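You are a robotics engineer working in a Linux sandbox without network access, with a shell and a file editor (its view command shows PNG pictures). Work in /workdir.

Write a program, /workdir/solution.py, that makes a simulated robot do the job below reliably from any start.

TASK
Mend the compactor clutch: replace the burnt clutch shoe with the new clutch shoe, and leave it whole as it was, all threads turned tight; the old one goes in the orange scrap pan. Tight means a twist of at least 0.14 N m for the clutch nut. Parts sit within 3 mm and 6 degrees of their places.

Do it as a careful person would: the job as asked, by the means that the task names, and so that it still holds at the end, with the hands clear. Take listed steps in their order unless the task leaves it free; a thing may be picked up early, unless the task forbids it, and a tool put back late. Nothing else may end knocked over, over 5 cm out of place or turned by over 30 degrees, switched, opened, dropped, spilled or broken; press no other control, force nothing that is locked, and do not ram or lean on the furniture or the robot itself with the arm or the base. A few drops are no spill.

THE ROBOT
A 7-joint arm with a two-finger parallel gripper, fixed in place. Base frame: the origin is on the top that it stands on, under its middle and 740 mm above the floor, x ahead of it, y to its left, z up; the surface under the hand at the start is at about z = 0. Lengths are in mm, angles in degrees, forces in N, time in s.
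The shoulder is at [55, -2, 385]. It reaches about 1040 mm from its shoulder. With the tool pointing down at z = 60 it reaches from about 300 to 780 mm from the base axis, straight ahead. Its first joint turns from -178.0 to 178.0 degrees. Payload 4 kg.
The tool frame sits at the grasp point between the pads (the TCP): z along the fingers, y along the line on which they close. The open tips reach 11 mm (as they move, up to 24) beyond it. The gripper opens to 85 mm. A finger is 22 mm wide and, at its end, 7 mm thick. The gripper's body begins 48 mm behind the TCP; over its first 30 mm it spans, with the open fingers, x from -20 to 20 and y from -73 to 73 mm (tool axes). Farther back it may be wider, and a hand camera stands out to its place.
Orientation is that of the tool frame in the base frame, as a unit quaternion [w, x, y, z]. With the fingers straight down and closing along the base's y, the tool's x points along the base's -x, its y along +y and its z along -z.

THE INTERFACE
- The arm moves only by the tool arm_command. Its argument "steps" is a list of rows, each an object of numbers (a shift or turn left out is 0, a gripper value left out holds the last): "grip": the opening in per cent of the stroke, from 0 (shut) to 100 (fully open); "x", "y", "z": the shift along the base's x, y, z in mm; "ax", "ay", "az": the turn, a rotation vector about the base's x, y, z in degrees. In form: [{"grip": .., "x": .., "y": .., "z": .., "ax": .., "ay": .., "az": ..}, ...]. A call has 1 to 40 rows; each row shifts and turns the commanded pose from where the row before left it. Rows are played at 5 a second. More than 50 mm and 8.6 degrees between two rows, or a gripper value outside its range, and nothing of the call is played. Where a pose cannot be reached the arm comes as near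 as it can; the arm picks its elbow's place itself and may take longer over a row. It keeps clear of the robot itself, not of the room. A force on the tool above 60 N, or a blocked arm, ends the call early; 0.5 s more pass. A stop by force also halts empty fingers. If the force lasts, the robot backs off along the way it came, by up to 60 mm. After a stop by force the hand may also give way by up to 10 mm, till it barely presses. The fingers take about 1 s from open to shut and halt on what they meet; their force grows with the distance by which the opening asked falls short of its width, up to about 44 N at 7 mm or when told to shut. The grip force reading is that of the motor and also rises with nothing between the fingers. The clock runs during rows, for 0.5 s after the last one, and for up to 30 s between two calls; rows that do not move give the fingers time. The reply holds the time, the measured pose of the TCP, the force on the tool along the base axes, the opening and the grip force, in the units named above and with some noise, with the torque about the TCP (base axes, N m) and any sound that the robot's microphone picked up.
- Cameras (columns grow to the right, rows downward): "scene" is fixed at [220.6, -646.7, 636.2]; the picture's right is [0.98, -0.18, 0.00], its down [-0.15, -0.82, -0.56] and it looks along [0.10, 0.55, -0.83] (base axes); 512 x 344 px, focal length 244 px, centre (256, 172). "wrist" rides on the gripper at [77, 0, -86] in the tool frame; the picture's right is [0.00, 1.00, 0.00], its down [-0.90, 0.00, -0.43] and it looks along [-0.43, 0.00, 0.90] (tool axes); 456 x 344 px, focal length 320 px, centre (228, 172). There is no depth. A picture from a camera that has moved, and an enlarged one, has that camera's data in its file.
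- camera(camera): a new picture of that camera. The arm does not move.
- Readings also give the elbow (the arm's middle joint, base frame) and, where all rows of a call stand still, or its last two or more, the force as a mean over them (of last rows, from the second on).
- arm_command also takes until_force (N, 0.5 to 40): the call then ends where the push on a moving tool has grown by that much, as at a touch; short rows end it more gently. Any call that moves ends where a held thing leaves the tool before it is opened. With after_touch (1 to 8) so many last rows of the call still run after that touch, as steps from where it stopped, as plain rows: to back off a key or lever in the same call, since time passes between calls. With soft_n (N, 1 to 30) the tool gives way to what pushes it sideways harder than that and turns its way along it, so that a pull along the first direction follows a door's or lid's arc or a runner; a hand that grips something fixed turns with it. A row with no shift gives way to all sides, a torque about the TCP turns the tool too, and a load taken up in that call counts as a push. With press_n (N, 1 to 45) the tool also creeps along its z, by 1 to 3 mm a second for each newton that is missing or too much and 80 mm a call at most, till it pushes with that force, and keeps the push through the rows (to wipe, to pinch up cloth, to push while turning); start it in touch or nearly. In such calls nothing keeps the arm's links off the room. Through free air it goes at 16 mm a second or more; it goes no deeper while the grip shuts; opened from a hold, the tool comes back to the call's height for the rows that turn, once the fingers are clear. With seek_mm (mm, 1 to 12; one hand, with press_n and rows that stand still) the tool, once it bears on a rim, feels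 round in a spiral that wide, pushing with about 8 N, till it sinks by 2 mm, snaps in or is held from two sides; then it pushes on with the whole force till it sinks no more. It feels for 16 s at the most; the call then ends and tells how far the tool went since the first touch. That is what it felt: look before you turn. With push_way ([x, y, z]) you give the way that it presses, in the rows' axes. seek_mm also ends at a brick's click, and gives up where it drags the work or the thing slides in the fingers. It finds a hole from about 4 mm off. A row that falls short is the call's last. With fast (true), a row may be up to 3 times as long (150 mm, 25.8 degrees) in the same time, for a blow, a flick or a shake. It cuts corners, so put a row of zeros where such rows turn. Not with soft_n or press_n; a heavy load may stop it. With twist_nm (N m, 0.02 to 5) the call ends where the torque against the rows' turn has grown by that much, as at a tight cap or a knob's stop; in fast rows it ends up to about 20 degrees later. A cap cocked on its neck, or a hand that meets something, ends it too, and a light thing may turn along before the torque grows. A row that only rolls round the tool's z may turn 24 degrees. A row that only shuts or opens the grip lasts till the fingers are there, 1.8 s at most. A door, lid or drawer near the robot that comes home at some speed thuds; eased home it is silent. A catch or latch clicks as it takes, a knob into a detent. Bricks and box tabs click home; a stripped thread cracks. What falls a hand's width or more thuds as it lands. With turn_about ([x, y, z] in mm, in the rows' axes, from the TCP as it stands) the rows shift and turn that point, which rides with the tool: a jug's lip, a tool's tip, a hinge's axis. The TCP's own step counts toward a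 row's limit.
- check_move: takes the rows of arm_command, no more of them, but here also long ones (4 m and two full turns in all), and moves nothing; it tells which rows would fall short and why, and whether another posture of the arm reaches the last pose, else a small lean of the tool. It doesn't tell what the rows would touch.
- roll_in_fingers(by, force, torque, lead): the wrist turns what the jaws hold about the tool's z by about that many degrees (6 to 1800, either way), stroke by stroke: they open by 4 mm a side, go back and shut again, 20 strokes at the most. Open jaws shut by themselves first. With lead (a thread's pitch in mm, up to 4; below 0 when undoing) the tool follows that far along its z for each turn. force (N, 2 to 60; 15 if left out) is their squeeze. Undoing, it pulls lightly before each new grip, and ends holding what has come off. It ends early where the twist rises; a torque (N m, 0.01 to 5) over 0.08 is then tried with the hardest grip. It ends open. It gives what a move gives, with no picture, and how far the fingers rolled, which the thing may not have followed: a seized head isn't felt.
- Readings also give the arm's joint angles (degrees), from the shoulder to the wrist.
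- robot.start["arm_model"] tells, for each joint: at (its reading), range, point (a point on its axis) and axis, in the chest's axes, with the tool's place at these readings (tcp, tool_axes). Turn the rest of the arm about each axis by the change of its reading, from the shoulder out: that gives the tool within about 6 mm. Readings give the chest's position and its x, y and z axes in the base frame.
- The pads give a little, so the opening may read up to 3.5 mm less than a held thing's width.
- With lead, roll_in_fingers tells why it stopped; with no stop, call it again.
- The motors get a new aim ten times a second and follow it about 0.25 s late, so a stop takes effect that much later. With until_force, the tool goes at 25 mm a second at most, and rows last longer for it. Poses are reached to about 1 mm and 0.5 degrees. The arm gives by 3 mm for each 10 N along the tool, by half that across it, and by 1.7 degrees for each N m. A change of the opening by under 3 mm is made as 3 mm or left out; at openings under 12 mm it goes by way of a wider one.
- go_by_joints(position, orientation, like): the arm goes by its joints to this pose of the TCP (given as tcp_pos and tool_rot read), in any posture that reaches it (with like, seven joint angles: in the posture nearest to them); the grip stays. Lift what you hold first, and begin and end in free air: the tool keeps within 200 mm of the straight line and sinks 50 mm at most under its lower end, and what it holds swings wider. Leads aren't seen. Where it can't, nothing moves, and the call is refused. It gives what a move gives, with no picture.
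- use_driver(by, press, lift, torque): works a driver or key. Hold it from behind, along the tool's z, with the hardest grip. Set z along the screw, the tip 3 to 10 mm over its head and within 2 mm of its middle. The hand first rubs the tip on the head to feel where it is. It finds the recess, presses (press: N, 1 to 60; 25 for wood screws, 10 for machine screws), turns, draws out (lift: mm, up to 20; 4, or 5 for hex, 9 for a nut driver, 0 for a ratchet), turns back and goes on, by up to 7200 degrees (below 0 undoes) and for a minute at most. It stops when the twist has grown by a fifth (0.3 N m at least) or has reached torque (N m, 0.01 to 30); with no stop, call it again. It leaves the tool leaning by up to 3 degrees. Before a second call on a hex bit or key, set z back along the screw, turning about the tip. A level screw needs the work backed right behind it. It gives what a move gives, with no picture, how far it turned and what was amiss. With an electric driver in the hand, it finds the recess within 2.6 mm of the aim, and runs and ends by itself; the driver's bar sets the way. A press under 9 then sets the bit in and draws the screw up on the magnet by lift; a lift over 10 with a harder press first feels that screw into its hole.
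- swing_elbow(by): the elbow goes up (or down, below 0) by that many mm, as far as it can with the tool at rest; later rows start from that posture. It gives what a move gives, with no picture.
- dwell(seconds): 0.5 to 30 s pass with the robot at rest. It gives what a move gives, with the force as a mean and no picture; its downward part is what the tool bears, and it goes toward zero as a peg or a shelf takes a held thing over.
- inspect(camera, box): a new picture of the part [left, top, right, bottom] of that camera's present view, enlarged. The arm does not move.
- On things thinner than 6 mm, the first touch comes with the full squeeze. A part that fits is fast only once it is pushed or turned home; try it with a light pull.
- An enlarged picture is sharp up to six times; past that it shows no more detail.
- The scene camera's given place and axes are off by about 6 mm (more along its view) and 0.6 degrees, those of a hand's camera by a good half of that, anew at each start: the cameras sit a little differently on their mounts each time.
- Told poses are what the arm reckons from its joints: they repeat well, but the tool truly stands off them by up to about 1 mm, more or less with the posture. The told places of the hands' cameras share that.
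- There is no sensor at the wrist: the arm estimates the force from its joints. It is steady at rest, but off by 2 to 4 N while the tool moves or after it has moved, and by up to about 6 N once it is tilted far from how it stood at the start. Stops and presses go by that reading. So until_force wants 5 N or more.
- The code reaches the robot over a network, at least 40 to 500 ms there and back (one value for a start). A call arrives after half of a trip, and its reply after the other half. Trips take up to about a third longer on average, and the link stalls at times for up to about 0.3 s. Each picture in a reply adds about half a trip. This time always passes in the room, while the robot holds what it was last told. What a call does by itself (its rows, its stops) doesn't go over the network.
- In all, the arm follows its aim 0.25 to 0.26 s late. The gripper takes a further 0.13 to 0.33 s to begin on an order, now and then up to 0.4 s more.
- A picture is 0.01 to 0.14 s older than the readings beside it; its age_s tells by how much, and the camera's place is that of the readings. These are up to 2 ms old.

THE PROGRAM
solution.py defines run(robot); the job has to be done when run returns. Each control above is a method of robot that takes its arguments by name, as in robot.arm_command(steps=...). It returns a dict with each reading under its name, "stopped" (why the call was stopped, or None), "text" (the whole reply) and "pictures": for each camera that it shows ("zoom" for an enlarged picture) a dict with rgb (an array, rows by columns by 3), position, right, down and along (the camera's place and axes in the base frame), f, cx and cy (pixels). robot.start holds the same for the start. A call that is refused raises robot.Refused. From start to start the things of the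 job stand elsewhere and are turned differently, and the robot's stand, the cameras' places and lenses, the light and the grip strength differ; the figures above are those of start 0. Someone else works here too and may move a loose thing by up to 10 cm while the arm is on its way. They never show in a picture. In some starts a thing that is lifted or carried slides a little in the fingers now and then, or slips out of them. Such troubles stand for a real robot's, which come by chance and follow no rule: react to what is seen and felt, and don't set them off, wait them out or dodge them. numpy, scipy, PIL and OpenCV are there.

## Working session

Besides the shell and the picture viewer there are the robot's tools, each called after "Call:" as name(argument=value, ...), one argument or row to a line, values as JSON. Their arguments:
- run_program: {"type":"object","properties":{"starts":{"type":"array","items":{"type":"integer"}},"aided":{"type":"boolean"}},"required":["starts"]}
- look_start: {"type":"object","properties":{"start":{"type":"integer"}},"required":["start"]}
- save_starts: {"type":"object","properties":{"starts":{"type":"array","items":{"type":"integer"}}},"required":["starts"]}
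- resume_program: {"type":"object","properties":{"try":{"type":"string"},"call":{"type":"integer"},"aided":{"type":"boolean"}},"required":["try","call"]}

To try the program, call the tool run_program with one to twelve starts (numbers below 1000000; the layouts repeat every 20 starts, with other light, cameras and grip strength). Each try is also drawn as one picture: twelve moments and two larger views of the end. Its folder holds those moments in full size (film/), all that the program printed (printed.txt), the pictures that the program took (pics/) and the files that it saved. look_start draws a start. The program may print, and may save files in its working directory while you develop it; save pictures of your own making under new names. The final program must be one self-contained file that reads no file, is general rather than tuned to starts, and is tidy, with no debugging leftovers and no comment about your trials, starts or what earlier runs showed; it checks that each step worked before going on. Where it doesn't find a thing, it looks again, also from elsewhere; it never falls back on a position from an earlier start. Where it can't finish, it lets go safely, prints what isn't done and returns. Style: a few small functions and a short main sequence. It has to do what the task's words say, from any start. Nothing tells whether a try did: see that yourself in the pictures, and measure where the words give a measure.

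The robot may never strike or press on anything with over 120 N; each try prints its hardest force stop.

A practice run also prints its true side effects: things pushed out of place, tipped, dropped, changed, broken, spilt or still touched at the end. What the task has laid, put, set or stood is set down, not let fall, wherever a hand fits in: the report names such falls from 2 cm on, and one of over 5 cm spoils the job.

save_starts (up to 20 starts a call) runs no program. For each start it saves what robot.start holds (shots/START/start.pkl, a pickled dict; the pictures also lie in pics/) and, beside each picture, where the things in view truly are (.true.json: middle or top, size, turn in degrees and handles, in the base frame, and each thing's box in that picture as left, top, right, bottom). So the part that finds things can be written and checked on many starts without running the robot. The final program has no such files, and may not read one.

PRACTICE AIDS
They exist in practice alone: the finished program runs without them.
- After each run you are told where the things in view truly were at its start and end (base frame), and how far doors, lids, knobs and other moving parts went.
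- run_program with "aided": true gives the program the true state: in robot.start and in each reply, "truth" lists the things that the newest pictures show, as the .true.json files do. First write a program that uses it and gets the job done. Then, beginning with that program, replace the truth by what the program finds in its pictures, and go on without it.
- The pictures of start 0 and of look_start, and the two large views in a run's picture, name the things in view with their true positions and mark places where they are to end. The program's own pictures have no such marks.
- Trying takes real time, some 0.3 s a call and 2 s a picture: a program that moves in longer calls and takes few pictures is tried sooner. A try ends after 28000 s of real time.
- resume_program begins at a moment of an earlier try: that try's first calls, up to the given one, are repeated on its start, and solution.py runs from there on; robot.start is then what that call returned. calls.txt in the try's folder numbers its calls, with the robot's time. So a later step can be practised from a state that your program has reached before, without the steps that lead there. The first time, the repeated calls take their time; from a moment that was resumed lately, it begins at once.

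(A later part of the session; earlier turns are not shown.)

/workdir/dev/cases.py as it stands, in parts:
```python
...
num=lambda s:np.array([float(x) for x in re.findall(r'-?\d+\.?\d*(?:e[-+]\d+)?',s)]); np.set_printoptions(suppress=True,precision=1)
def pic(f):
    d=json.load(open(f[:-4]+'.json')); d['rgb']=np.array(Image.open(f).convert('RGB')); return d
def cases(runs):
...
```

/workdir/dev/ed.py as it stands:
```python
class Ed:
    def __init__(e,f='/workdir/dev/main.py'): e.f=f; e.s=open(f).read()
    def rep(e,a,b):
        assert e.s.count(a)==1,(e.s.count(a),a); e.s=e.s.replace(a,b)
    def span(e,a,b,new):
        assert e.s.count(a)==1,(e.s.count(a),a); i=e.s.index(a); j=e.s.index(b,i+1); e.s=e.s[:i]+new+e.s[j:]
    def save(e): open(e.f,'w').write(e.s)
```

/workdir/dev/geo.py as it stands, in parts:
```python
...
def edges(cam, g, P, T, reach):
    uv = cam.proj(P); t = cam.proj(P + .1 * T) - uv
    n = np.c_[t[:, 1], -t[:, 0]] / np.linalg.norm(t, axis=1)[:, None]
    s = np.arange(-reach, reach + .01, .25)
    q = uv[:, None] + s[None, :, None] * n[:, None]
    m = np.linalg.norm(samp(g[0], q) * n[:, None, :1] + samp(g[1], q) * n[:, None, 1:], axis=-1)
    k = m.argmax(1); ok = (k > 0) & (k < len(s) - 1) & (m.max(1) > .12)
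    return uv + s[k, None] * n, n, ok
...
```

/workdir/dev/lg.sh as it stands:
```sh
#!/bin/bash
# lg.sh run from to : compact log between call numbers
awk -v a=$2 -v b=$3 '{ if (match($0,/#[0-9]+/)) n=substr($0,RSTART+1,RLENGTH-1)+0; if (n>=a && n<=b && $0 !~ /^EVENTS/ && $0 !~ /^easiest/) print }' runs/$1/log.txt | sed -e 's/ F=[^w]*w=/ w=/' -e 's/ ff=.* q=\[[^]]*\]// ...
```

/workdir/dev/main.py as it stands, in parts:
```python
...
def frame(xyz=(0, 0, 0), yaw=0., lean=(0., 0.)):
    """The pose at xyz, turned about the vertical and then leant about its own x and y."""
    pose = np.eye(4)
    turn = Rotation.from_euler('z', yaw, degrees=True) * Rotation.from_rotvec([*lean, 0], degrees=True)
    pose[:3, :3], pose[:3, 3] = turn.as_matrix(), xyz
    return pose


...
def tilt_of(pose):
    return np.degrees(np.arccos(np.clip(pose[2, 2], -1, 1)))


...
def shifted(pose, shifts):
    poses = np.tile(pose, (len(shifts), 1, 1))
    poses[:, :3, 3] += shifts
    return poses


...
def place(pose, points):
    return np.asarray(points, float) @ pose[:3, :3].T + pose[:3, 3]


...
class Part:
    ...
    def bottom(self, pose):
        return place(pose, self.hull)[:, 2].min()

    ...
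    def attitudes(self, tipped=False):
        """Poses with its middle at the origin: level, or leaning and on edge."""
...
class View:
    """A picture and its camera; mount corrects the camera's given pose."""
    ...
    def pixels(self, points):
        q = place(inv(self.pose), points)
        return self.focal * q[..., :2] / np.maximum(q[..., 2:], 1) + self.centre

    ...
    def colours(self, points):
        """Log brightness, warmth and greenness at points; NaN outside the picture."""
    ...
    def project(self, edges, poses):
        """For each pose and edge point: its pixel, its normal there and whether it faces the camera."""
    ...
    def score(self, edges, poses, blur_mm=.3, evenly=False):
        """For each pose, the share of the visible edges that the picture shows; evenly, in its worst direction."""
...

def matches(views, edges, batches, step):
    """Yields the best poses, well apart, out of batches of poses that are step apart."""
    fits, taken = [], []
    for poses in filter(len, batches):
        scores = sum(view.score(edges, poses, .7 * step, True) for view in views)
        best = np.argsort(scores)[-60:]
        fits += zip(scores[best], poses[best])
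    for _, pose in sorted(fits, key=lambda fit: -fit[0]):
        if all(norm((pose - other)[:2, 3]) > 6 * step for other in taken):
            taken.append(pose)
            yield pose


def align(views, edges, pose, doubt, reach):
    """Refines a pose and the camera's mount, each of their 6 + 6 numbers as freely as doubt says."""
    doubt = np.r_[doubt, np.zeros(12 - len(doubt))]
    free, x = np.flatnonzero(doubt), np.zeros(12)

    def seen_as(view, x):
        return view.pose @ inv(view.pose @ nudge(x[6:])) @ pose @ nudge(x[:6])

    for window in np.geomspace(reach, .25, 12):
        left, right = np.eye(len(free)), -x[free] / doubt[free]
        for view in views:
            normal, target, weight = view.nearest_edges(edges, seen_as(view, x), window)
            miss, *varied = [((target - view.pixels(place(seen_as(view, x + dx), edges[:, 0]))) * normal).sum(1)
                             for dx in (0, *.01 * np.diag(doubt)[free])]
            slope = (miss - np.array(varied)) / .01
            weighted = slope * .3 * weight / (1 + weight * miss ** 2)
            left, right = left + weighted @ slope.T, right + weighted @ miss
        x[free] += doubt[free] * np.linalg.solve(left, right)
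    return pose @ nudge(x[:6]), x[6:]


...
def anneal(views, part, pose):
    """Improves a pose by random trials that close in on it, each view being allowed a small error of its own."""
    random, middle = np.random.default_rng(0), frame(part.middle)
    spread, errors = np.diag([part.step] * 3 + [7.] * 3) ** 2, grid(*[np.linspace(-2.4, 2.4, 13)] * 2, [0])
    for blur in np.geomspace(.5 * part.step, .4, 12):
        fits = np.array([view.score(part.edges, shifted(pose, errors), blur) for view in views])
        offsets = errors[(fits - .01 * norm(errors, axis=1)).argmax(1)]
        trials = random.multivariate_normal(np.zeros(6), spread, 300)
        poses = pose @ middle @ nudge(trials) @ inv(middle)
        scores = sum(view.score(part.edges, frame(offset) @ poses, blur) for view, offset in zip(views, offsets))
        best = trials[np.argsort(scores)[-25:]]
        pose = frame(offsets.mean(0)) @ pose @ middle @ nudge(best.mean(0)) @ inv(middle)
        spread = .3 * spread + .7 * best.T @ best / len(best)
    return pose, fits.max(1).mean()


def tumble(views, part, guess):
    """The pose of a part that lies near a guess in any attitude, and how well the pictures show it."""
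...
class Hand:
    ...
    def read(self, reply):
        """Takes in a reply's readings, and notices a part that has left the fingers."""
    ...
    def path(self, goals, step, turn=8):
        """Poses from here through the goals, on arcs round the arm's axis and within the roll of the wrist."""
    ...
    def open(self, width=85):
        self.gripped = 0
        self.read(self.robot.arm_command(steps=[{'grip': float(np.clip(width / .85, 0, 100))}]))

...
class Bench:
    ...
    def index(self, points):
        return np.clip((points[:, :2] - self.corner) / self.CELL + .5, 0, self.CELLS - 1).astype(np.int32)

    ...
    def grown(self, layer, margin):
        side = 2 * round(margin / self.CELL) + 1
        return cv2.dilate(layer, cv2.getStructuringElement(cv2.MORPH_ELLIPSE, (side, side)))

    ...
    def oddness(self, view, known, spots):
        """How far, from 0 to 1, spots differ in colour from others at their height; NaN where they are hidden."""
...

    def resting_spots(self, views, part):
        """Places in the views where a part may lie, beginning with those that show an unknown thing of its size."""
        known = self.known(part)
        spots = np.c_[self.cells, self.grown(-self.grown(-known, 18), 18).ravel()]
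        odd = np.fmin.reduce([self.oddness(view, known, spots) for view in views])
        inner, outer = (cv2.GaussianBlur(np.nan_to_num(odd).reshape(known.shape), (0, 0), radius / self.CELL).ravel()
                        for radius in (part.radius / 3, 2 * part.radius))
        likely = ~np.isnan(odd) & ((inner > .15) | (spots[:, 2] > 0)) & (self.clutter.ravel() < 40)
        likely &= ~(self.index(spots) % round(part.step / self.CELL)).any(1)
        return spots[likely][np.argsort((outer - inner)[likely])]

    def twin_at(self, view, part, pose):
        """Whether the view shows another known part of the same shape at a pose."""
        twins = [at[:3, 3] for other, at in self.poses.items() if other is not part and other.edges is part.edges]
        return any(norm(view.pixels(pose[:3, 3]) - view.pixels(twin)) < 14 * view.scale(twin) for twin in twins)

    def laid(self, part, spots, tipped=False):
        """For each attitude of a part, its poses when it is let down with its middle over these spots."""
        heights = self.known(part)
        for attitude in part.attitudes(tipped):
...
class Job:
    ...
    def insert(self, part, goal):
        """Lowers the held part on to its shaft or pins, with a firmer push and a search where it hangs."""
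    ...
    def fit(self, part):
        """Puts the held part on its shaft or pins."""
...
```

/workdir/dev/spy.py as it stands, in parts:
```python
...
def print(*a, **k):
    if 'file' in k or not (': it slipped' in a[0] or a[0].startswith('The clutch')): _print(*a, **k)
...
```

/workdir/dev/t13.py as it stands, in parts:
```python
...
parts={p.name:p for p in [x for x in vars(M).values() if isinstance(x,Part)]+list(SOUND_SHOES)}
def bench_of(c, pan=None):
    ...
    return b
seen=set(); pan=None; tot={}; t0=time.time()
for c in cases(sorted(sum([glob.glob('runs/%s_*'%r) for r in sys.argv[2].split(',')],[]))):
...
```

```bash
cd /workdir; cp dev/main.py dev/main_v2.py; python - <<'EOF'
import sys; sys.path.insert(0,'dev')
from ed import Ed
e=Ed()
e.span("def matches(views","def align(",'''def matches(views, edges, batches, step, head_start=0):
    """Yields the best poses, well apart, out of batches of poses that are step apart."""
    fits, taken = [], []
    for poses in filter(len, batches):
        scores = np.mean([view.score(edges, poses, .7 * step, True) for view in views], 0) + head_start
        best = np.argsort(scores)[-60:]
        fits += zip(scores[best], poses[best])
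    for _, pose in sorted(fits, key=lambda fit: -fit[0]):
        if all(norm((pose - other)[:2, 3]) > 6 * step for other in taken):
            taken.append(pose)
            yield pose


''')
e.span("    def resting_spots(","    def twin_at(",'''    def resting_spots(self, views, part):
        """Places in the views where a part may lie, and how much each looks like an unknown thing of its size."""
        known = self.known(part)
        spots = np.c_[self.cells, self.grown(-self.grown(-known, 18), 18).ravel()]
        odd = np.fmin.reduce([self.oddness(view, known, spots) for view in views])
        inner, outer = (cv2.GaussianBlur(np.nan_to_num(odd).reshape(known.shape), (0, 0), radius / self.CELL).ravel()
                        for radius in (part.radius / 3, 2 * part.radius))
        likely = ~np.isnan(odd) & ((inner > .15) | (spots[:, 2] > 0)) & (self.clutter.ravel() < 40)
        likely &= ~(self.index(spots) % round(part.step / self.CELL)).any(1)
        return spots[likely], (.2 * (inner - outer) - self.clutter.ravel() / 200)[likely]

    def guesses(self, views, part, seats=(), tipped=False):
        """The likeliest poses of a part in the views, be it on one of these seats or anywhere else."""
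        spots, promise = self.resting_spots(views, part)
        best = np.argsort(-promise)[:1000 if tipped else None]
        spots, promise = np.vstack([spots[best], *seats]), np.r_[promise[best], np.zeros(len(seats))]
        return matches(views, part.edges[::2], self.laid(part, spots, tipped), part.step, promise)

''')
e.save()
EOF
(python dev/t14.py main 031 > /tmp/a.txt &  python dev/t13.py main 031 -c > /tmp/b.txt; wait); cat /tmp/a.txt /tmp/b.txt
```

```text
031_start0#157 burnt shoe t24 *[ 274 -247] 0.72 c0 | [ 254 -239] 0.21 c0 | [ 282 -227] 0.17 c0 | [ 278 -267] 0.23 c0
031_start12#61 nut t91 *[ 375 -424] 0.44 c0 | *[ 375 -430] 0.25 c0 | *[ 369 -428] 0.20 c0 | *[ 381 -424] 0.16 c0
031_start13#168 new shoe t90 [  29 -127] 0.19 c0 | [ 221 -619] 0.10 c0 | [ 509 -151] 0.20 c8 | [ 289 -251] 0.20 c0
031_start13#339 new shoe t91 *[ 269 -251] 0.36 c0 | *[ 269 -263] 0.30 c0 | [141 -31] 0.14 c0 | [ 289 -235] 0.18 c0
031_start13#387 new shoe t90 [  25 -131] 0.21 c0 | [ -59 -287] 0.12 c5 | [   5 -107] 0.13 c4 | [ 225 -615] 0.09 c0
031_start13#627 new shoe t88 *[ 269 -251] 0.38 c0 | *[ 269 -263] 0.28 c0 | [137 -31] 0.16 c0 | [ 277 -231] 0.19 c0
031_start13#709 new shoe t0 *[165   1] 0.31 c0 | [169  25] 0.22 c0 | [ 113 -447] 0.24 c16 | [189   9] 0.18 c0
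031_start16#268 new shoe t92 *[ 294 -221] 0.60 c0 | *[ 298 -217] 0.33 c0 | [ 114 -269] 0.29 c0 | [ -46 -389] 0.17 c4
031_start17#422 new shoe t103 [500 150] 0.21 c0 | [348 702] 0.14 c0 | [480 574] 0.20 c0 | [348 726] 0.10 c0
031_start17#511 new shoe t105 *[348 634] 0.28 c11 | [564 214] 0.22 c0 | [372 274] 0.22 c0 | [512 622] 0.24 c0
031_start17#679 new shoe t103 [372 318] 0.69 c0 | [496 146] 0.22 c0 | [ 28 402] 0.19 c0 | [356 330] 0.21 c0
031_start17#776 new shoe t0 *[372 318] 0.70 c0 | [344 330] 0.21 c0 | [568 218] 0.24 c0 | [396 322] 0.22 c0
031_start19#246 burnt shoe t90 *[693 137] 0.60 c0 | *[701 133] 0.46 c0 | [469 -39] 0.22 c0 | [689 153] 0.22 c0
031_start19#368 drum t38 *[463  19] 0.46 c0 | [451  -5] 0.17 c0 | [439  13] 0.19 c0 | [493   7] 0.12 c0
031_start19#420 drum t39 *[487  13] 0.59 c0 | [469  -5] 0.23 c0 | [487 -17] 0.21 c0 | [511  -5] 0.13 c0
031_start19#471 drum t38 *[487  13] 0.57 c0 | [469  -5] 0.23 c0 | [481 -17] 0.22 c0 | [487 -11] 0.19 c0
031_start19#577 nut t102 *[565  11] 0.38 c0 | [717 115] 0.31 c0 | *[563  15] 0.21 c0 | [675 161] 0.21 c0
031_start19#624 nut t103 *[565  13] 0.41 c0 | [717 115] 0.42 c0 | [675 159] 0.30 c0 | *[567  17] 0.20 c0
031_start19#672 nut t78 *[565  11] 0.42 c0 | [715 113] 0.44 c0 | *[565  15] 0.27 c0 | [677 161] 0.28 c0
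031_start4#54 nut t91 *[329 281] 0.45 c0 | *[327 283] 0.25 c0 | [515 595] 0.10 c0 | [589 489] 0.07 c0
031_start4#169 drum t39 *[367 405] 0.69 c0 | [391 405] 0.36 c0 | [391 387] 0.29 c0 | [445 585] 0.25 c0
031_start4#223 drum t38 *[373 405] 0.88 c0 | [397 399] 0.35 c0 | [379 381] 0.15 c0 | [397 417] 0.15 c0
031_start8#294 nut t91 *[457  43] 0.47 c0 | *[457  45] 0.30 c0 | [309 429] 0.12 c0 | [297 439] 0.09 c0
150.4582281112671
031_start0#29 new shoe [ 385.4 -421.4   -0.4] t 0.0 0 0 0 0f
031_start10#29 new shoe [452.5 280.6  -2.9] t 0.0 3f 0 0f 0f
031_start11#27 scrap pan [733.4 210.5  -5.9] t 0.0 1 0 0
031_start11#29 new shoe [600.   28.6  -0.9] t 0.0 0f 0 0 0
031_start12#29 new shoe [ 253.  -243.    -1.1] t 0.0 0 0f 0f
031_start12#283 new shoe [ 316.  -570.    -0.3] t 0.0 0f 0f 0
031_start13#29 new shoe [ 269.7 -213.3    0.2] t 0.0 0f 0f 0f 0
031_start16#97 washer [ 220.6 -415.1   96.2] t 0.0 - 0
031_start16#187 new shoe [ 369.2 -191.4    0. ] t 0.0 0f 0f 0f 0f 0
031_start17#27 scrap pan [447.  595.7  -5.6] t 0.0 - 0
031_start17#29 new shoe [513.4 354.4   1.4] t 0.0 0 - 0
031_start17#287 new shoe [314.2 412.3  39.2] t 6.6 3 0 - - -
031_start19#27 scrap pan [735.5 110.9  -8.1] t 0.0 - 0
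031_start19#29 new shoe [ 663.9 -136.    -1. ] t 0.0 0f 0f -
031_start19#117 nut [494.1 -40.7  -0.7] t 0.0 2 0
031_start2#27 scrap pan [ 149.8 -234.7    0.3] t 0.0 - 0 0
031_start2#29 new shoe [ 412.1 -167.8   -3.9] t 0.0 0f - 0
031_start4#27 scrap pan [442.4 598.8  -1.8] t 0.0 - 0
031_start4#29 new shoe [555.7 492.3   1.9] t 0.0 0f 0f 0
031_start6#71 washer [ 289.  -488.3   96.3] t 0.0 - 0
031_start8#29 new shoe [616.8  76.2  -0.9] t 0.0 0 - 0
031_start8#145 burnt shoe [649.9 242.4   4.3] t 0.0 0f 0f 0
S scrap pan 33 first 28 top2 29 top4 29
S new shoe 41 first 36 top2 36 top4 37
keeper plate 16 first 16 top2 16 top4 16
washer 21 first 19 top2 19 top4 19
drum 7 first 7 top2 7 top4 7
new shoe 22 first 18 top2 18 top4 19
nut 15 first 14 top2 14 top4 15
burnt shoe 8 first 8 top2 8 top4 8
scrap pan 2 first 2 top2 2 top4 2
time 104.61032271385193
```

```bash
cd /workdir; cat > dev/t15.py <<'EOF'
import sys, glob, time; sys.path.insert(0,'dev')
exec(open('dev/t13.py').read().split('seen=set()')[0])
c=[c for c in cases(['runs/'+sys.argv[2].split('#')[0]]) if c['id']==sys.argv[2]][0]
part=parts[c['name']]; b=bench_of(c); views=[View(pic(f),c['mount']) for f in c['pics'][1:5]]
at=np.array(eval(sys.argv[3]),float); known=b.known(part)
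spots=np.c_[b.cells,b.grown(-b.grown(-known,18),18).ravel()]
i,j=b.index(at[None])[0]; ims=[]; odds=[b.oddness(v,known,spots) for v in views]
for v,o in zip(views+[views[0]],odds+[np.fmin.reduce(odds)]):
    uv=v.pixels(spots).reshape(450,450,2)[i-40:i+40,j-40:j+40].astype(np.float32)
    a=cv2.remap(np.uint8(v.rgb),cv2.resize(uv[...,0],(240,240)),cv2.resize(uv[...,1],(240,240)),cv2.INTER_LINEAR)
    o=o.reshape(450,450)[i-40:i+40,j-40:j+40]; o=np.dstack([np.nan_to_num(o)*255]*2+[np.where(np.isnan(o),120,o*255)])
    ims.append(np.vstack([a,cv2.resize(np.uint8(o),(240,240))]))
Image.fromarray(np.hstack(ims)).save('/tmp/m.png'); print(b.wood,[v.colours(np.array([[*at,20]])) for v in views])
EOF
python dev/t15.py main 031_start13#168 270,-255
```

```text
[0.6 0.1] [array([[4.7, 1.1, 0.2]], dtype=float32), array([[4.7, 1.1, 0.2]], dtype=float32), array([[4.8, 1.1, 0.2]], dtype=float32), array([[4.9, 1.1, 0.2]], dtype=float32)]
```

View /tmp/m.png

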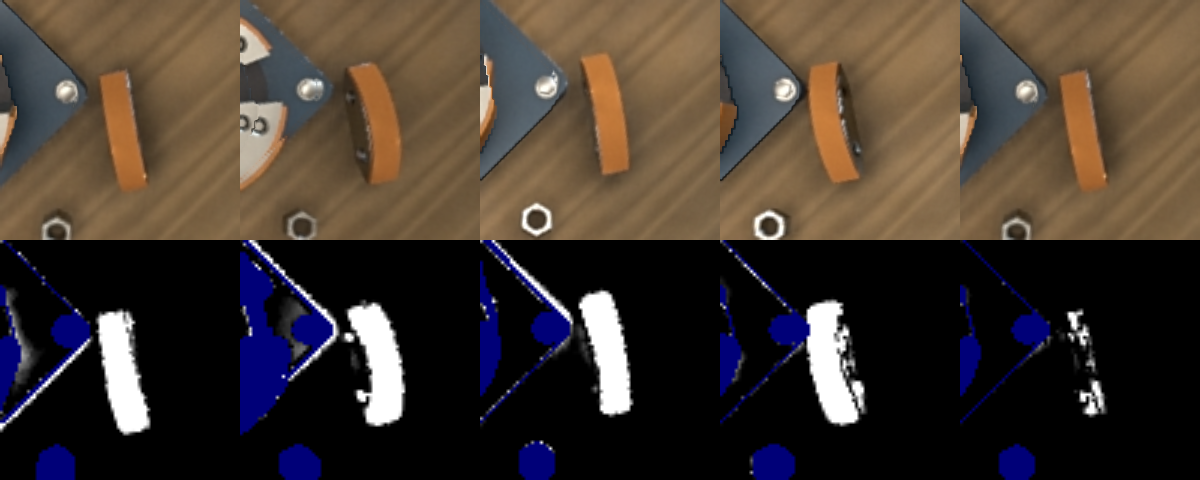

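```bash
cd /workdir; python - <<'EOF'
import sys; sys.path.insert(0,'dev')
from ed import Ed
e=Ed()
e.rep('''        odd = np.fmin.reduce([self.oddness(view, known, spots) for view in views])
        inner, outer = (cv2.GaussianBlur(np.nan_to_num(odd).reshape(known.shape), (0, 0), radius / self.CELL).ravel()
                        for radius in (part.radius / 3, 2 * part.radius))
        likely = ~np.isnan(odd) & (''','''        odd = np.ma.masked_invalid([self.oddness(view, known, spots) for view in views]).mean(0) ** 2
        inner, outer = (cv2.GaussianBlur(odd.filled(0).reshape(known.shape), (0, 0), radius / self.CELL).ravel()
                        for radius in (part.radius / 3, 2 * part.radius))
        likely = ~odd.mask & (''')
e.save()
EOF
(python dev/t14.py main 031 > /tmp/a.txt &  python dev/t14.py main 015,016,02? > /tmp/b.txt; wait); cut -c1-110 /tmp/a.txt /tmp/b.txt
```

```text
031_start0#157 burnt shoe t24 *[ 274 -247] 0.72 c0 | [ 274 -271] 0.25 c0 | [ 254 -239] 0.21 c0 | [ 282 -227] 0
031_start12#61 nut t91 *[ 375 -424] 0.44 c0 | *[ 375 -430] 0.25 c0 | *[ 367 -426] 0.24 c0 | *[ 381 -424] 0.16 
031_start13#168 new shoe t90 *[ 269 -255] 0.67 c0 | *[ 265 -247] 0.34 c0 | [ 289 -251] 0.20 c0 | [  29 -127] 0
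031_start13#339 new shoe t91 *[ 269 -251] 0.36 c0 | *[ 269 -263] 0.30 c0 | [141 -31] 0.14 c0 | [ 289 -235] 0.1
031_start13#387 new shoe t90 *[ 269 -255] 0.66 c0 | *[ 265 -247] 0.35 c0 | [  25 -131] 0.21 c0 | [ 289 -251] 0
031_start13#627 new shoe t88 *[ 269 -251] 0.38 c0 | *[ 269 -263] 0.28 c0 | [137 -31] 0.16 c0 | [ 277 -231] 0.1
031_start13#709 new shoe t0 *[165   1] 0.31 c0 | [169  25] 0.22 c0 | [ 113 -447] 0.24 c16 | [189   9] 0.18 c0
031_start16#268 new shoe t92 *[ 294 -221] 0.60 c0 | *[ 298 -217] 0.33 c0 | [ 114 -269] 0.29 c0 | [  62 -221] 0
031_start17#422 new shoe t103 [ 28 402] 0.23 c0 | [500 150] 0.21 c0 | [348 702] 0.14 c0 | [480 574] 0.20 c0
031_start17#511 new shoe t105 [360 682] 0.21 c4 | *[348 634] 0.28 c11 | [512 622] 0.24 c0 | [372 274] 0.22 c0
031_start17#679 new shoe t103 [372 318] 0.69 c0 | [344 326] 0.27 c0 | [496 146] 0.22 c0 | [ 28 402] 0.19 c0
031_start17#776 new shoe t0 *[372 318] 0.70 c0 | [408 326] 0.27 c0 | [344 326] 0.19 c0 | [568 218] 0.24 c0
031_start19#246 burnt shoe t90 *[693 137] 0.60 c0 | *[701 133] 0.46 c0 | [689 169] 0.29 c0 | [689 153] 0.22 c0
031_start19#368 drum t38 *[463  19] 0.46 c0 | [451  -5] 0.17 c0 | [439  13] 0.19 c0 | [493   7] 0.12 c0
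031_start19#420 drum t39 *[487  13] 0.59 c0 | [463   1] 0.25 c0 | [481 -17] 0.21 c0 | [457  67] 0.17 c0
031_start19#471 drum t38 *[487  13] 0.57 c0 | [469  -5] 0.23 c0 | [481 -17] 0.22 c0 | [487 -11] 0.19 c0
031_start19#577 nut t102 *[565  11] 0.38 c0 | [717 115] 0.31 c0 | *[563  15] 0.21 c0 | [675 161] 0.21 c0
031_start19#624 nut t103 *[565  13] 0.41 c0 | [715 113] 0.45 c0 | [675 159] 0.30 c0 | *[567  17] 0.20 c0
031_start19#672 nut t78 *[565  11] 0.42 c0 | [715 113] 0.44 c0 | *[565  15] 0.27 c0 | [675 159] 0.32 c0
031_start4#54 nut t91 *[329 281] 0.45 c0 | *[329 275] 0.25 c0 | *[325 285] 0.27 c0 | [515 595] 0.10 c0
031_start4#169 drum t39 *[367 405] 0.69 c0 | [391 405] 0.36 c0 | [391 387] 0.29 c0 | [355 447] 0.12 c0
031_start4#223 drum t38 *[373 405] 0.88 c0 | [397 399] 0.35 c0 | [379 381] 0.15 c0 | [397 417] 0.15 c0
031_start8#294 nut t91 *[457  43] 0.47 c0 | *[457  45] 0.30 c0 | [309 429] 0.12 c0 | [297 439] 0.09 c0
150.67479991912842
skip runs/020_start0 23 50
skip runs/021_start11 23 48
skip runs/022_start10 22 64
skip runs/023_start8 22 59
skip runs/024_start4 23 89
skip runs/025_start10 23 57
skip runs/026_start6 23 70
skip runs/027_start18 22 52
skip runs/028_start0 89 116
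skip runs/029_start11 109 134
0.09100103378295898
```

```bash
cd /workdir; dev/lg.sh 031_start17 250 292 170 | grep -v "see new shoe.*score 0.[0-3]"; echo ...;  dev/lg.sh 031_start19 612 626 210 | grep -v "see nut.*score 0.[0-3]"; dev/lg.sh 031_start19 708 730 210 | grep -v "see nut.*score 0.[0-3]"
```

```text
DROP new shoe #253 r25 z70 t21 [{'name': 'clutch shoe', 'centre': [312.0, 403.0, 70.0], 'size': [28.0, 76.0, 18.0], 'yaw': 173.0, 'tilt': 21, 'foot_top_z': [50.0, 91.0]}]
 #253 arm_ t=525 [251.8, 406.1, 146.9] roll=-50 w=0.0 
LOST in fit it slipped out of the fingers
search new shoe
 #254 arm_ t=526 [252.3, 406.1, 155.4] roll=-50 w=0.0 
 #255 arm_ t=528 [252.2, 406.1, 155.3] roll=-50 w=85.1 
 #257 see new shoe [314.2 403.9 48.7] y168 t0.0 d=[-2.1 2.3 4.7] score 0.51 fresh 0.76 TRUE [320.0, 387.0, 53.0] foot 44.0 y-45.0 t0
 #261 arm_ t=532 [252.2, 406.2, 300.2] roll=-50 w=85.1 
 #262 arm_ t=535 [282.6, 320.9, 299.7] roll=-126 w=85.1 
 #264 see new shoe [314.4 416.3 37. ] y168 t3.0 d=[-1.9 2.7 -7. ] score 0.59 fresh 0.75 TRUE [320.0, 387.0, 53.0] foot 44.0 y-45.0 t0
pick new shoe
 grip [ 1. 0. 24.] y180 t0.0 76 85 True 2.0
 #266 arm_ t=539 [315.9, 422.3, 299.0] roll=-71 lean=[-3.2 0.8] w=85.1 
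 #267 arm_ t=540 [317.9, 421.9, 155.6] roll=-71 lean=[-3. 1.2] w=85.1 
 #268 arm_ t=541 [317.8, 421.8, 155.5] roll=-71 lean=[-2.9 1.2] w=85.1 
LOST in pick the new shoe has moved
search new shoe
 #270 arm_ t=543 [317.8, 421.9, 155.6] roll=-71 lean=[-2.9 1.2] w=85.1 
 #273 see new shoe [367.2 407.3 13.4] y135 t0.0 d=[-0.3 -0.5 5.4] score 0.42 fresh -0.70 TRUE [320.0, 387.0, 53.0] foot 44.0 y-45.0 t0
 #276 arm_ t=547 [317.3, 421.6, 300.3] roll=-71 lean=[-2.9 1.2] w=85.1 
 #277 arm_ t=549 [339.0, 334.3, 300.8] roll=-127 w=85.1 
 #279 see new shoe [312.8 415.1 37.2] y163 t4.7 d=[ 0.7 2.1 -6.8] score 0.56 fresh 0.74 TRUE [320.0, 387.0, 53.0] foot 44.0 y-45.0 t0
pick new shoe
 grip [ 1. 0. 24.] y180 t0.0 76 85 True 2.0
 #281 arm_ t=553 [305.1, 422.3, 299.5] roll=-77 lean=[-2.4 -4.3] w=85.1 
 #282 arm_ t=555 [304.7, 421.5, 155.4] roll=-76 lean=[-2. -4.1] w=85.1 
 #283 arm_ t=556 [304.6, 421.5, 156.1] roll=-76 lean=[-1.8 -4.1] w=85.1 
 #284 see new shoe [307.9 406.4 35.7] y165 t6.0 d=[-4.9 -8.7 -1.5] score 0.43 fresh 0.56 TRUE [320.0, 387.0, 53.0] foot 44.0 y-45.0 t0
 #285 arm_* t=558 [299.3, 409.6, 108.9] roll=-75 lean=[-1.1 -6. ] w=85.1 
 #286 see new shoe [302.5 412.2 27.8] y165 t0.0 d=[-5.5 5.9 -7.9] score 0.44 fresh 0.41 TRUE [320.0, 387.0, 53.0] foot 44.0 y-45.0 t0
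 #287 arm_* t=562 [301.4, 411.7, 73.3] roll=-75 lean=[-0.1 -1.3] w=85.7 STOP:stopped in row 10: touch 
LOST in pick something is in the way of the fingers
search new shoe
 #288 arm_ t=564 [300.8, 411.0, 155.0] roll=-75 lean=[-0. -1.4] w=85.1 
 #289 arm_ t=565 [300.7, 410.9, 154.5] roll=-75 lean=[-0.2 -1.3] w=85.1 
 #291 see new shoe [366.8 407.6 5.5] y135 t0.0 d=[-0.7 -0.2 -2.5] score 0.42 fresh -0.61 TRUE [320.0, 387.0, 53.0] foot 44.0 y-45.0 t0
...
 #613 arm_ t=1112 [627.1, 76.1, 300.2] roll=39 w=84.7 
 #615 arm_ t=1115 [500.8, 73.3, 300.4] roll=127 w=84.7 
 #616 tumble nut [562.6 12.4 9.6] t102 guess [565.2 11. 9.5] score 0.64 TRUE [564.0, 13.0, 10.0] t90
pick nut
 grip [-20. 0. 5.5] y0 t90.0 19 25 False 15.0
 #618 arm_ t=1121 [624.4, 53.9, 300.7] roll=92 lean=[24.5 10.2] w=84.7 ['out of reach, approached as far as the arm can: row 7 (row 7: joint 6 at its end (1 is at the shoulder); short by 10.0 mm and 4.0 degrees
 #619 arm_ t=1122 [635.5, 50.4, 244.5] roll=89 lean=[25.9 10.9] w=84.7 ['out of reach, approached as far as the arm can: row 3 (row 3: joint 6 at its end (1 is at the shoulder); short by 32.0 mm and 3.0 degrees
 #620 arm_ t=1124 [635.6, 50.6, 244.8] roll=89 lean=[26. 10.8] w=24.9 
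 #621 see nut [562.7 5.5 9.1] y133 t106.6 d=[-0.1 -1.5 -1.7] score 0.73 TRUE [564.0, 13.0, 10.0] foot -5.0 y2.0 t90
 #622 arm_* t=1133 [594.6, 35.9, 66.2] roll=93 lean=[30. 18.] w=24.9 
 #623 see nut [561.1 0.5 7.3] y130 t106.6 d=[-2.7 -6.5 -5.1] score 0.52 TRUE [564.0, 13.0, 10.0] foot -5.0 y2.0 t90
 #624 arm_* t=1136 [580.0, 23.3, 39.8] roll=91 lean=[30.2 17.1] w=24.9 STOP:stopped in row 10: touch 
LOST in pick something is in the way of the fingers
search nut
 #625 arm_ t=1139 [579.5, 23.8, 155.0] roll=91 lean=[30.7 17.2] w=24.9 
 #626 arm_ t=1141 [579.5, 23.7, 154.8] roll=91 lean=[30.7 17.2] w=85.1 
 #709 arm_ t=1267 [626.4, 76.5, 301.8] roll=38 w=85.1 
 #710 arm_ t=1268 [627.3, 75.4, 298.4] roll=38 w=85.1 
 #712 arm_ t=1272 [500.3, 73.8, 300.2] roll=127 w=85.1 
 #713 tumble nut [562.8 12.5 10.1] t78 guess [565.2 11. 10.2] score 0.63 TRUE [564.0, 13.0, 10.0] t90
pick nut
 grip [-14.2 8.2 19.3] y-30 t50.0 22 34 False 10.0
 #715 arm_ t=1280 [568.5, -65.6, 300.4] roll=-81 lean=[-1.6 28.4] w=85.1 
 #716 arm_ t=1282 [569.0, -65.9, 154.6] roll=-81 lean=[-1.2 28.3] w=85.1 
 #717 arm_ t=1284 [569.1, -65.7, 154.8] roll=-81 lean=[-1.2 28.3] w=34.4 
 #718 see nut [563.1 19.1 10.2] y-58 t89.1 d=[0.6 1.2 1.1] score 0.94 TRUE [564.0, 13.0, 10.0] foot -5.0 y2.0 t90
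 #719 arm_* t=1289 [564.1, -30.7, 65.1] roll=-85 lean=[ 0. 39.1] w=34.4 
 #720 see nut [562.8 20.5 9.3] y-58 t89.1 d=[-0.3 0.8 -0.2] score 0.93 TRUE [564.0, 13.0, 10.0] foot -5.0 y2.0 t90
 #721 arm_* t=1293 [563.9, 1.1, 26.5] roll=-88 lean=[ 0.4 39.2] w=34.4 
 #722 see nut [562.7 20.1 9.9] y-58 t89.1 d=[-0. -0.1 0.4] score 0.91 TRUE [564.0, 13.0, 10.0] foot -5.0 y2.0 t90
 #723 arm_* t=1294 [564.0, 2.3, 26.6] roll=-87 lean=[-0.4 39.1] w=34.4 
 #724 arm_ t=1296 [563.8, 2.4, 26.5] roll=-88 lean=[-0.5 39.1] w=22.0 
screw_on nut
screw_on nut
park nut
 #728 arm_ t=1298 [563.7, 2.6, 56.0] roll=-88 lean=[-0.5 39.1] w=22.0 
 #729 arm_ t=1300 [499.4, -25.3, 56.9] roll=-57 lean=[ 0. -10.3] w=22.0 
 #730 arm_* t=1301 [499.1, -23.9, 50.5] roll=-57 lean=[ 0. -9.9] w=22.0 
check_hold nut
```

```bash
cd /workdir; cat > dev/t16.py <<'EOF'
import sys, glob, time; sys.path.insert(0,'dev')
exec(open('dev/t13.py').read().split('seen=set()')[0])
t0=time.time(); half=int(sys.argv[3]); k=0
for r in sorted(sum([glob.glob('runs/%s_*'%r) for r in sys.argv[2].split(',')],[])):
    times=[float(l.split()[1]) for l in open(r+'/calls.txt') if l[0].isdigit() and l.split()[3] in ('camera','inspect')]
    files=sorted(glob.glob(r+'/pics/*.png'),key=lambda f:int(os.path.basename(f).split('_')[0]))[2:]
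    for l in open(r+'/log.txt'):
        m=re.match(r'\s+#(\d+) \S+ t=(\d+)',l)
        if m: t=float(m.group(2))
        if l.startswith('  mount'): mount=num(l)[:6]
        m=re.match(r'  #(\d+) tumble (.*?) \[(.*)',l)
        if m:
            v=num(m.group(3)); part=parts[m.group(2)]
            if v[7]<float(sys.argv[4]) or v[7]>float(sys.argv[5]): continue
            k+=1
            if half<2 and k%2!=half: continue
            last=max(i for i,tt in enumerate(times) if tt<=t+2); views=[View(pic(f),mount) for f in files[last-3:last+1]]
            pose,score=tumble(views,part,frame(v[4:7]-part.middle))
            print(r[5:],m.group(1),part.name,'was',v[:3],'t%d %.2f'%(v[3],v[7]),'now',place(pose,part.middle),'t%.0f %.2f bottom %.1f'%(tilt_of(pose),score,part.bottom(pose)),flush=True)
print(time.time()-t0)
EOF
python - <<'EOF'
import sys; sys.path.insert(0,'/workdir/dev')
from ed import Ed
e=Ed()
e.span("    def attitudes(","def all_round",'''    def attitudes(self, tipped=False):
        """For each way it may lie, level or also leaning and on edge, its turns with its middle at the origin."""
        spins = np.linspace(0, self.period, self.period // 130 + 3)[:-1] if self.period else [0]
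        ways = [frame(lean=(0, tilt)) @ frame(yaw=spin) for tilt in self.tilts * tipped for spin in spins]
        step = 90 * self.step / self.radius
        return [[frame(yaw=turn) @ way @ frame(-self.middle) for turn in np.arange(0, period, step)]
                for way, period in [(frame(), self.period or 1), *product(ways, [360])]]


''')
e.span("    fits = []\n    for attitude in part.attitudes(True)","def freshness",'''
    def fit(attitude):
        scores = np.array([view.score(part.edges[::2], shifted(attitude, spots), .35 * part.step) for view in views])
        return frame(spots[scores.argmax(1)].mean(0)) @ attitude, scores.max(1).sum()

    starts = sorted((max(map(fit, turns), key=SCORE) for turns in part.attitudes(True)), key=SCORE)[-8:]
    return max((anneal(views, part, start) for start, _ in starts), key=SCORE)


''')
e.rep("for attitude in part.attitudes(tipped):","for attitude in chain(*part.attitudes(tipped)):")
e.rep("from itertools import islice, product","from itertools import chain, islice, product\nfrom operator import itemgetter")
e.rep("TRIES = 12\n","TRIES = 12\nSCORE = itemgetter(1)               # of a fit, which is a pose and its score\n")
e.rep("for z in (0, 2.5, -2.5, -5)), key=lambda fit: fit[1])","for z in (0, 2.5, -2.5, -5)), key=SCORE)")
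e.rep('''        fits += zip(scores[best], poses[best])
    for _, pose in sorted(fits, key=lambda fit: -fit[0]):''','''        fits += zip(poses[best], scores[best])
    for pose, _ in sorted(fits, key=SCORE, reverse=True):''')
e.save()
EOF
(python dev/t16.py main 031 0 .55 1 > /tmp/a.txt &  python dev/t16.py main 031 1 .55 1 > /tmp/b.txt; wait); cat /tmp/a.txt /tmp/b.txt
```

```text
031_start12 101 nut was [ 375.1 -425.3    8.6] t91 0.70 now [ 375.2 -425.    10. ] t90 0.67 bottom 0.3
031_start13 311 new shoe was [  -0.5 -320.2   20.5] t90 0.57 now [   5.8 -323.4   13.6] t93 0.50 bottom -0.8
031_start13 599 new shoe was [   4.4 -326.1   18.7] t90 0.57 now [   2.9 -330.4    8.2] t86 0.51 bottom -6.5
031_start13 750 new shoe was [164.   -1.2  12.3] t0 0.87 now [163.7  -1.3   9.7] t0 0.87 bottom 0.5
031_start17 507 new shoe was [329.1 611.9  23.4] t103 0.56 now [328.5 611.1  22.9] t77 0.58 bottom 5.6
031_start17 772 new shoe was [332.  612.9  26.4] t103 0.55 now [327.7 611.5  20. ] t77 0.55 bottom 4.4
031_start19 288 burnt shoe was [694.9 136.4  18.3] t90 0.86 now [695.  136.3  19. ] t90 0.86 bottom 5.0
031_start19 459 drum was [485.2  14.3  57.8] t39 0.87 now [485.1  14.4  57.4] t39 0.87 bottom -0.7
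031_start19 616 nut was [562.6  12.4   9.6] t102 0.64 now [562.4  13.9   9.2] t88 0.74 bottom -0.4
031_start19 713 nut was [562.8  12.5  10.1] t78 0.63 now [562.8  12.4   9. ] t102 0.63 bottom -1.5
031_start4 206 drum was [364.2 407.2  59. ] t39 0.92 now [364.2 407.2  59.1] t39 0.92 bottom 0.7
031_start8 333 nut was [458.2  42.5   9.7] t91 0.68 now [458.1  42.5   9.8] t91 0.68 bottom -0.1
34.109158515930176
031_start0 197 burnt shoe was [ 273.  -244.6   25. ] t24 0.87 now [ 273.  -244.6   24.9] t24 0.87 bottom 2.8
031_start13 217 new shoe was [  -0.2 -320.8   17.6] t90 0.57 now [  -0.  -321.    19.2] t90 0.57 bottom 4.1
031_start13 379 new shoe was [ 269.9 -254.2   15. ] t91 0.78 now [ 270.1 -254.1   14.2] t91 0.77 bottom -0.0
031_start13 667 new shoe was [ 270.  -254.3   14.3] t88 0.78 now [ 270.1 -254.3   14.3] t92 0.78 bottom -0.0
031_start16 308 new shoe was [ 294.2 -221.1   13.2] t92 0.81 now [ 294.3 -221.2   14.1] t91 0.81 bottom -0.0
031_start17 553 new shoe was [342.7 622.1  23.4] t105 0.70 now [339.9 618.9  27.1] t74 0.69 bottom 11.3
031_start17 816 new shoe was [369.  326.5  11.3] t0 0.92 now [368.9 326.5  11.5] t0 0.92 bottom 2.4
031_start19 408 drum was [463.4  19.6  57.5] t38 0.87 now [463.4  19.6  56.7] t38 0.87 bottom -1.0
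031_start19 511 drum was [490.6  12.1  57.1] t38 0.86 now [490.6  12.1  55.5] t37 0.87 bottom -1.8
031_start19 664 nut was [562.6  12.4   9.9] t103 0.63 now [562.6  12.6   9.8] t103 0.63 bottom -0.9
031_start4 93 nut was [329.  280.9   8.3] t91 0.73 now [329.2 280.9   9.4] t88 0.72 bottom -0.4
031_start4 263 drum was [371.3 405.3  57.9] t38 0.92 now [371.3 405.3  57.1] t37 0.92 bottom -0.1
34.61905908584595
```

```bash
cd /workdir; cat > dev/t17.py <<'EOF'
import sys, glob, time; sys.path.insert(0,'dev')
exec(open('dev/t13.py').read().split('seen=set()')[0])
rows=[]
for a in sys.argv[2:]:
    r,n=a.split('#'); r='runs/'+r
    times=[float(l.split()[1]) for l in open(r+'/calls.txt') if l[0].isdigit() and l.split()[3] in ('camera','inspect')]
    files=sorted(glob.glob(r+'/pics/*.png'),key=lambda f:int(os.path.basename(f).split('_')[0]))[2:]
    for l in open(r+'/log.txt'):
        m=re.match(r'\s+#(\d+) \S+ t=(\d+)',l)
        if m: t=float(m.group(2))
        if l.startswith('  mount'): mount=num(l)[:6]
        m=re.match(r'  #(%s) tumble (.*?) \[(.*)'%n,l)
        if m:
            v=num(m.group(3)); part=parts[m.group(2)]
            last=max(i for i,tt in enumerate(times) if tt<=t+2); views=[View(pic(f),mount) for f in files[last-3:last+1]]
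            pose,score=tumble(views,part,frame(v[4:7]-part.middle)); ims=[]
            for w in views:
                im=np.uint8(w.rgb).copy(); u,vv,_,_,f=w.project(part.edges,pose[None])
                for x,y in zip(u[0][f[0]],vv[0][f[0]]): cv2.circle(im,(int(x),int(y)),1,(0,255,0),-1)
                ims.append(cv2.resize(im,(300,226),interpolation=cv2.INTER_AREA))
            rows.append(np.hstack(ims)); print(a,score,[round(float(w.score(part.edges,pose[None],.4)[0]),2) for w in views])
Image.fromarray(np.vstack(rows)).save('/tmp/m.png')
EOF
python dev/t17.py main 031_start17#553 031_start13#217 031_start19#664
```

```text
031_start17#553 0.6852320578040146 [0.52, 0.85, 0.02, 0.21]
031_start13#217 0.5676361805683857 [0.17, 0.39, 0.23, 0.35]
031_start19#664 0.6269580010444887 [0.5, 0.57, 0.71, 0.65]
```

View /tmp/m.png

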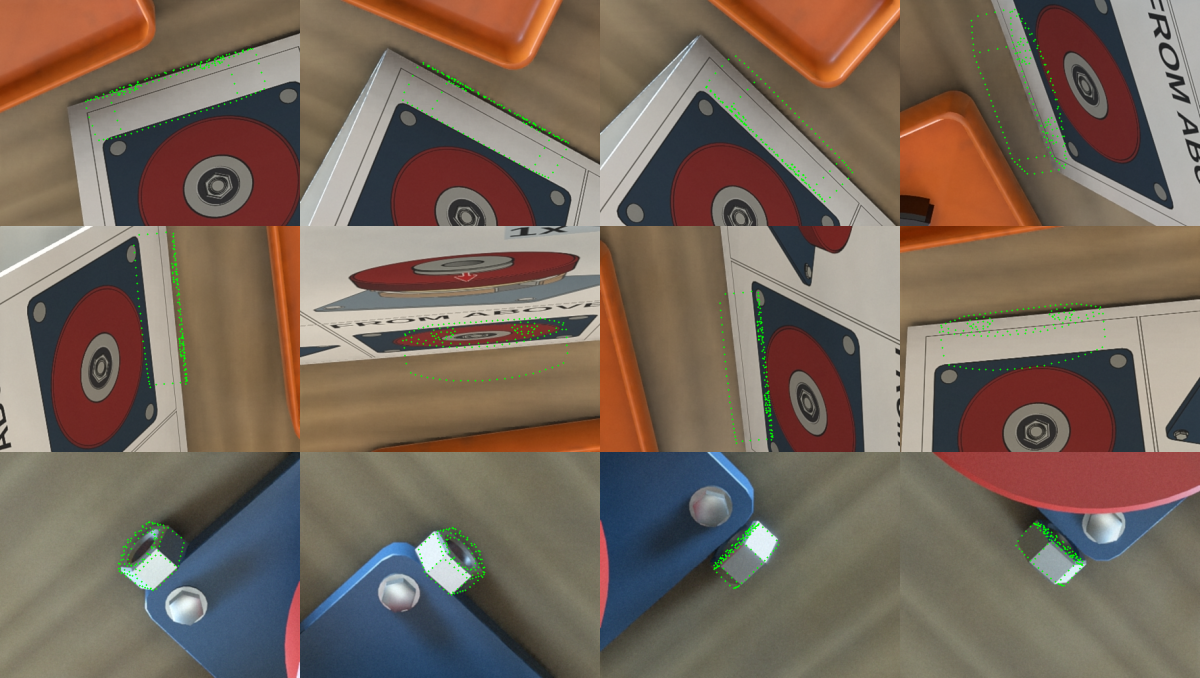

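```bash
cd /workdir; cp dev/main.py dev/mA.py; cp dev/main.py dev/mB.py; python - <<'EOF'
import sys; sys.path.insert(0,'/workdir/dev')
from ed import Ed
e=Ed('dev/mA.py')
e.rep("    return pose, fits.max(1).mean()","    return pose, np.mean([view.score(part.edges, shifted(pose, errors), blur, True).max() for view in views])")
e.save()
e=Ed('dev/mB.py')
e.rep("shifted(pose, errors), blur) for view","shifted(pose, errors), blur, True) for view")
e.rep("frame(offset) @ poses, blur) for","frame(offset) @ poses, blur, True) for")
e.save()
EOF
(python dev/t16.py mA 031 2 .5 1 > /tmp/a.txt &  python dev/t16.py mB 031 2 .5 1 > /tmp/b.txt; wait); paste <(sed 's/031_start//; s/\[[^]]*\]//; s/\[[^]]*\]//' /tmp/a.txt) <(sed 's/.*\]//' /tmp/b.txt)
```

```text
0 197 burnt shoe was  t24 0.87 now  t24 0.83 bottom 2.8	 t24 0.83 bottom 4.4
12 101 nut was  t91 0.70 now  t90 0.60 bottom 0.3	 t89 0.64 bottom 2.2
13 217 new shoe was  t90 0.57 now  t35 0.17 bottom -1.5	 t108 0.22 bottom -23.4
13 311 new shoe was  t90 0.57 now  t31 0.17 bottom -2.1	 t79 0.24 bottom -9.5
13 379 new shoe was  t91 0.78 now  t91 0.70 bottom -0.0	 t91 0.71 bottom 1.6
13 559 new shoe was  t87 0.51 now  t87 0.13 bottom 1.0	 t78 0.18 bottom 5.0
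13 599 new shoe was  t90 0.57 now  t20 0.17 bottom 0.1	 t80 0.22 bottom -10.7
13 667 new shoe was  t88 0.78 now  t92 0.70 bottom -0.0	 t91 0.71 bottom 2.0
13 750 new shoe was  t0 0.87 now  t0 0.81 bottom 1.0	 t1 0.81 bottom 1.1
16 308 new shoe was  t92 0.81 now  t91 0.74 bottom -0.0	 t91 0.74 bottom -1.3
17 335 new shoe was  t96 0.51 now  t21 0.20 bottom 7.3	 t91 0.19 bottom 6.9
17 389 new shoe was  t90 0.51 now  t78 0.29 bottom 10.6	 t92 0.26 bottom 0.1
17 463 new shoe was  t84 0.52 now  t25 0.17 bottom -8.0	 t94 0.25 bottom 0.9
17 507 new shoe was  t103 0.56 now  t85 0.25 bottom 7.6	 t21 0.22 bottom 7.8
17 553 new shoe was  t105 0.70 now  t75 0.35 bottom -8.5	 t74 0.42 bottom -3.6
17 608 new shoe was  t97 0.50 now  t83 0.21 bottom -0.7	 t96 0.24 bottom -7.6
17 642 new shoe was  t87 0.50 now  t93 0.17 bottom -22.3	 t80 0.19 bottom -6.9
17 720 new shoe was  t96 0.51 now  t26 0.18 bottom -7.4	 t95 0.24 bottom 3.1
17 772 new shoe was  t103 0.55 now  t27 0.22 bottom 7.6	 t89 0.25 bottom 11.6
17 816 new shoe was  t0 0.92 now  t0 0.86 bottom 2.3	 t1 0.86 bottom 2.4
19 288 burnt shoe was  t90 0.86 now  t90 0.79 bottom 5.0	 t91 0.79 bottom 5.6
19 408 drum was  t38 0.87 now  t38 0.84 bottom -2.3	 t38 0.84 bottom -1.2
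19 459 drum was  t39 0.87 now  t39 0.83 bottom -0.9	 t39 0.83 bottom -0.9
19 511 drum was  t38 0.86 now  t37 0.82 bottom -1.8	 t38 0.82 bottom -0.3
19 616 nut was  t102 0.64 now  t88 0.67 bottom -0.4	 t88 0.67 bottom -0.4
19 664 nut was  t103 0.63 now  t77 0.58 bottom -1.3	 t92 0.68 bottom 1.3
19 713 nut was  t78 0.63 now  t78 0.59 bottom -1.8	 t87 0.68 bottom 0.8
4 93 nut was  t91 0.73 now  t88 0.65 bottom -0.4	 t91 0.65 bottom 1.2
4 206 drum was  t39 0.92 now  t39 0.89 bottom 0.7	 t39 0.89 bottom 0.7
4 263 drum was  t38 0.92 now  t37 0.89 bottom -0.1	 t37 0.88 bottom 0.5
8 333 nut was  t91 0.68 now  t91 0.59 bottom -0.1	 t92 0.59 bottom -0.2
93.07687330245972	95.18185877799988
```

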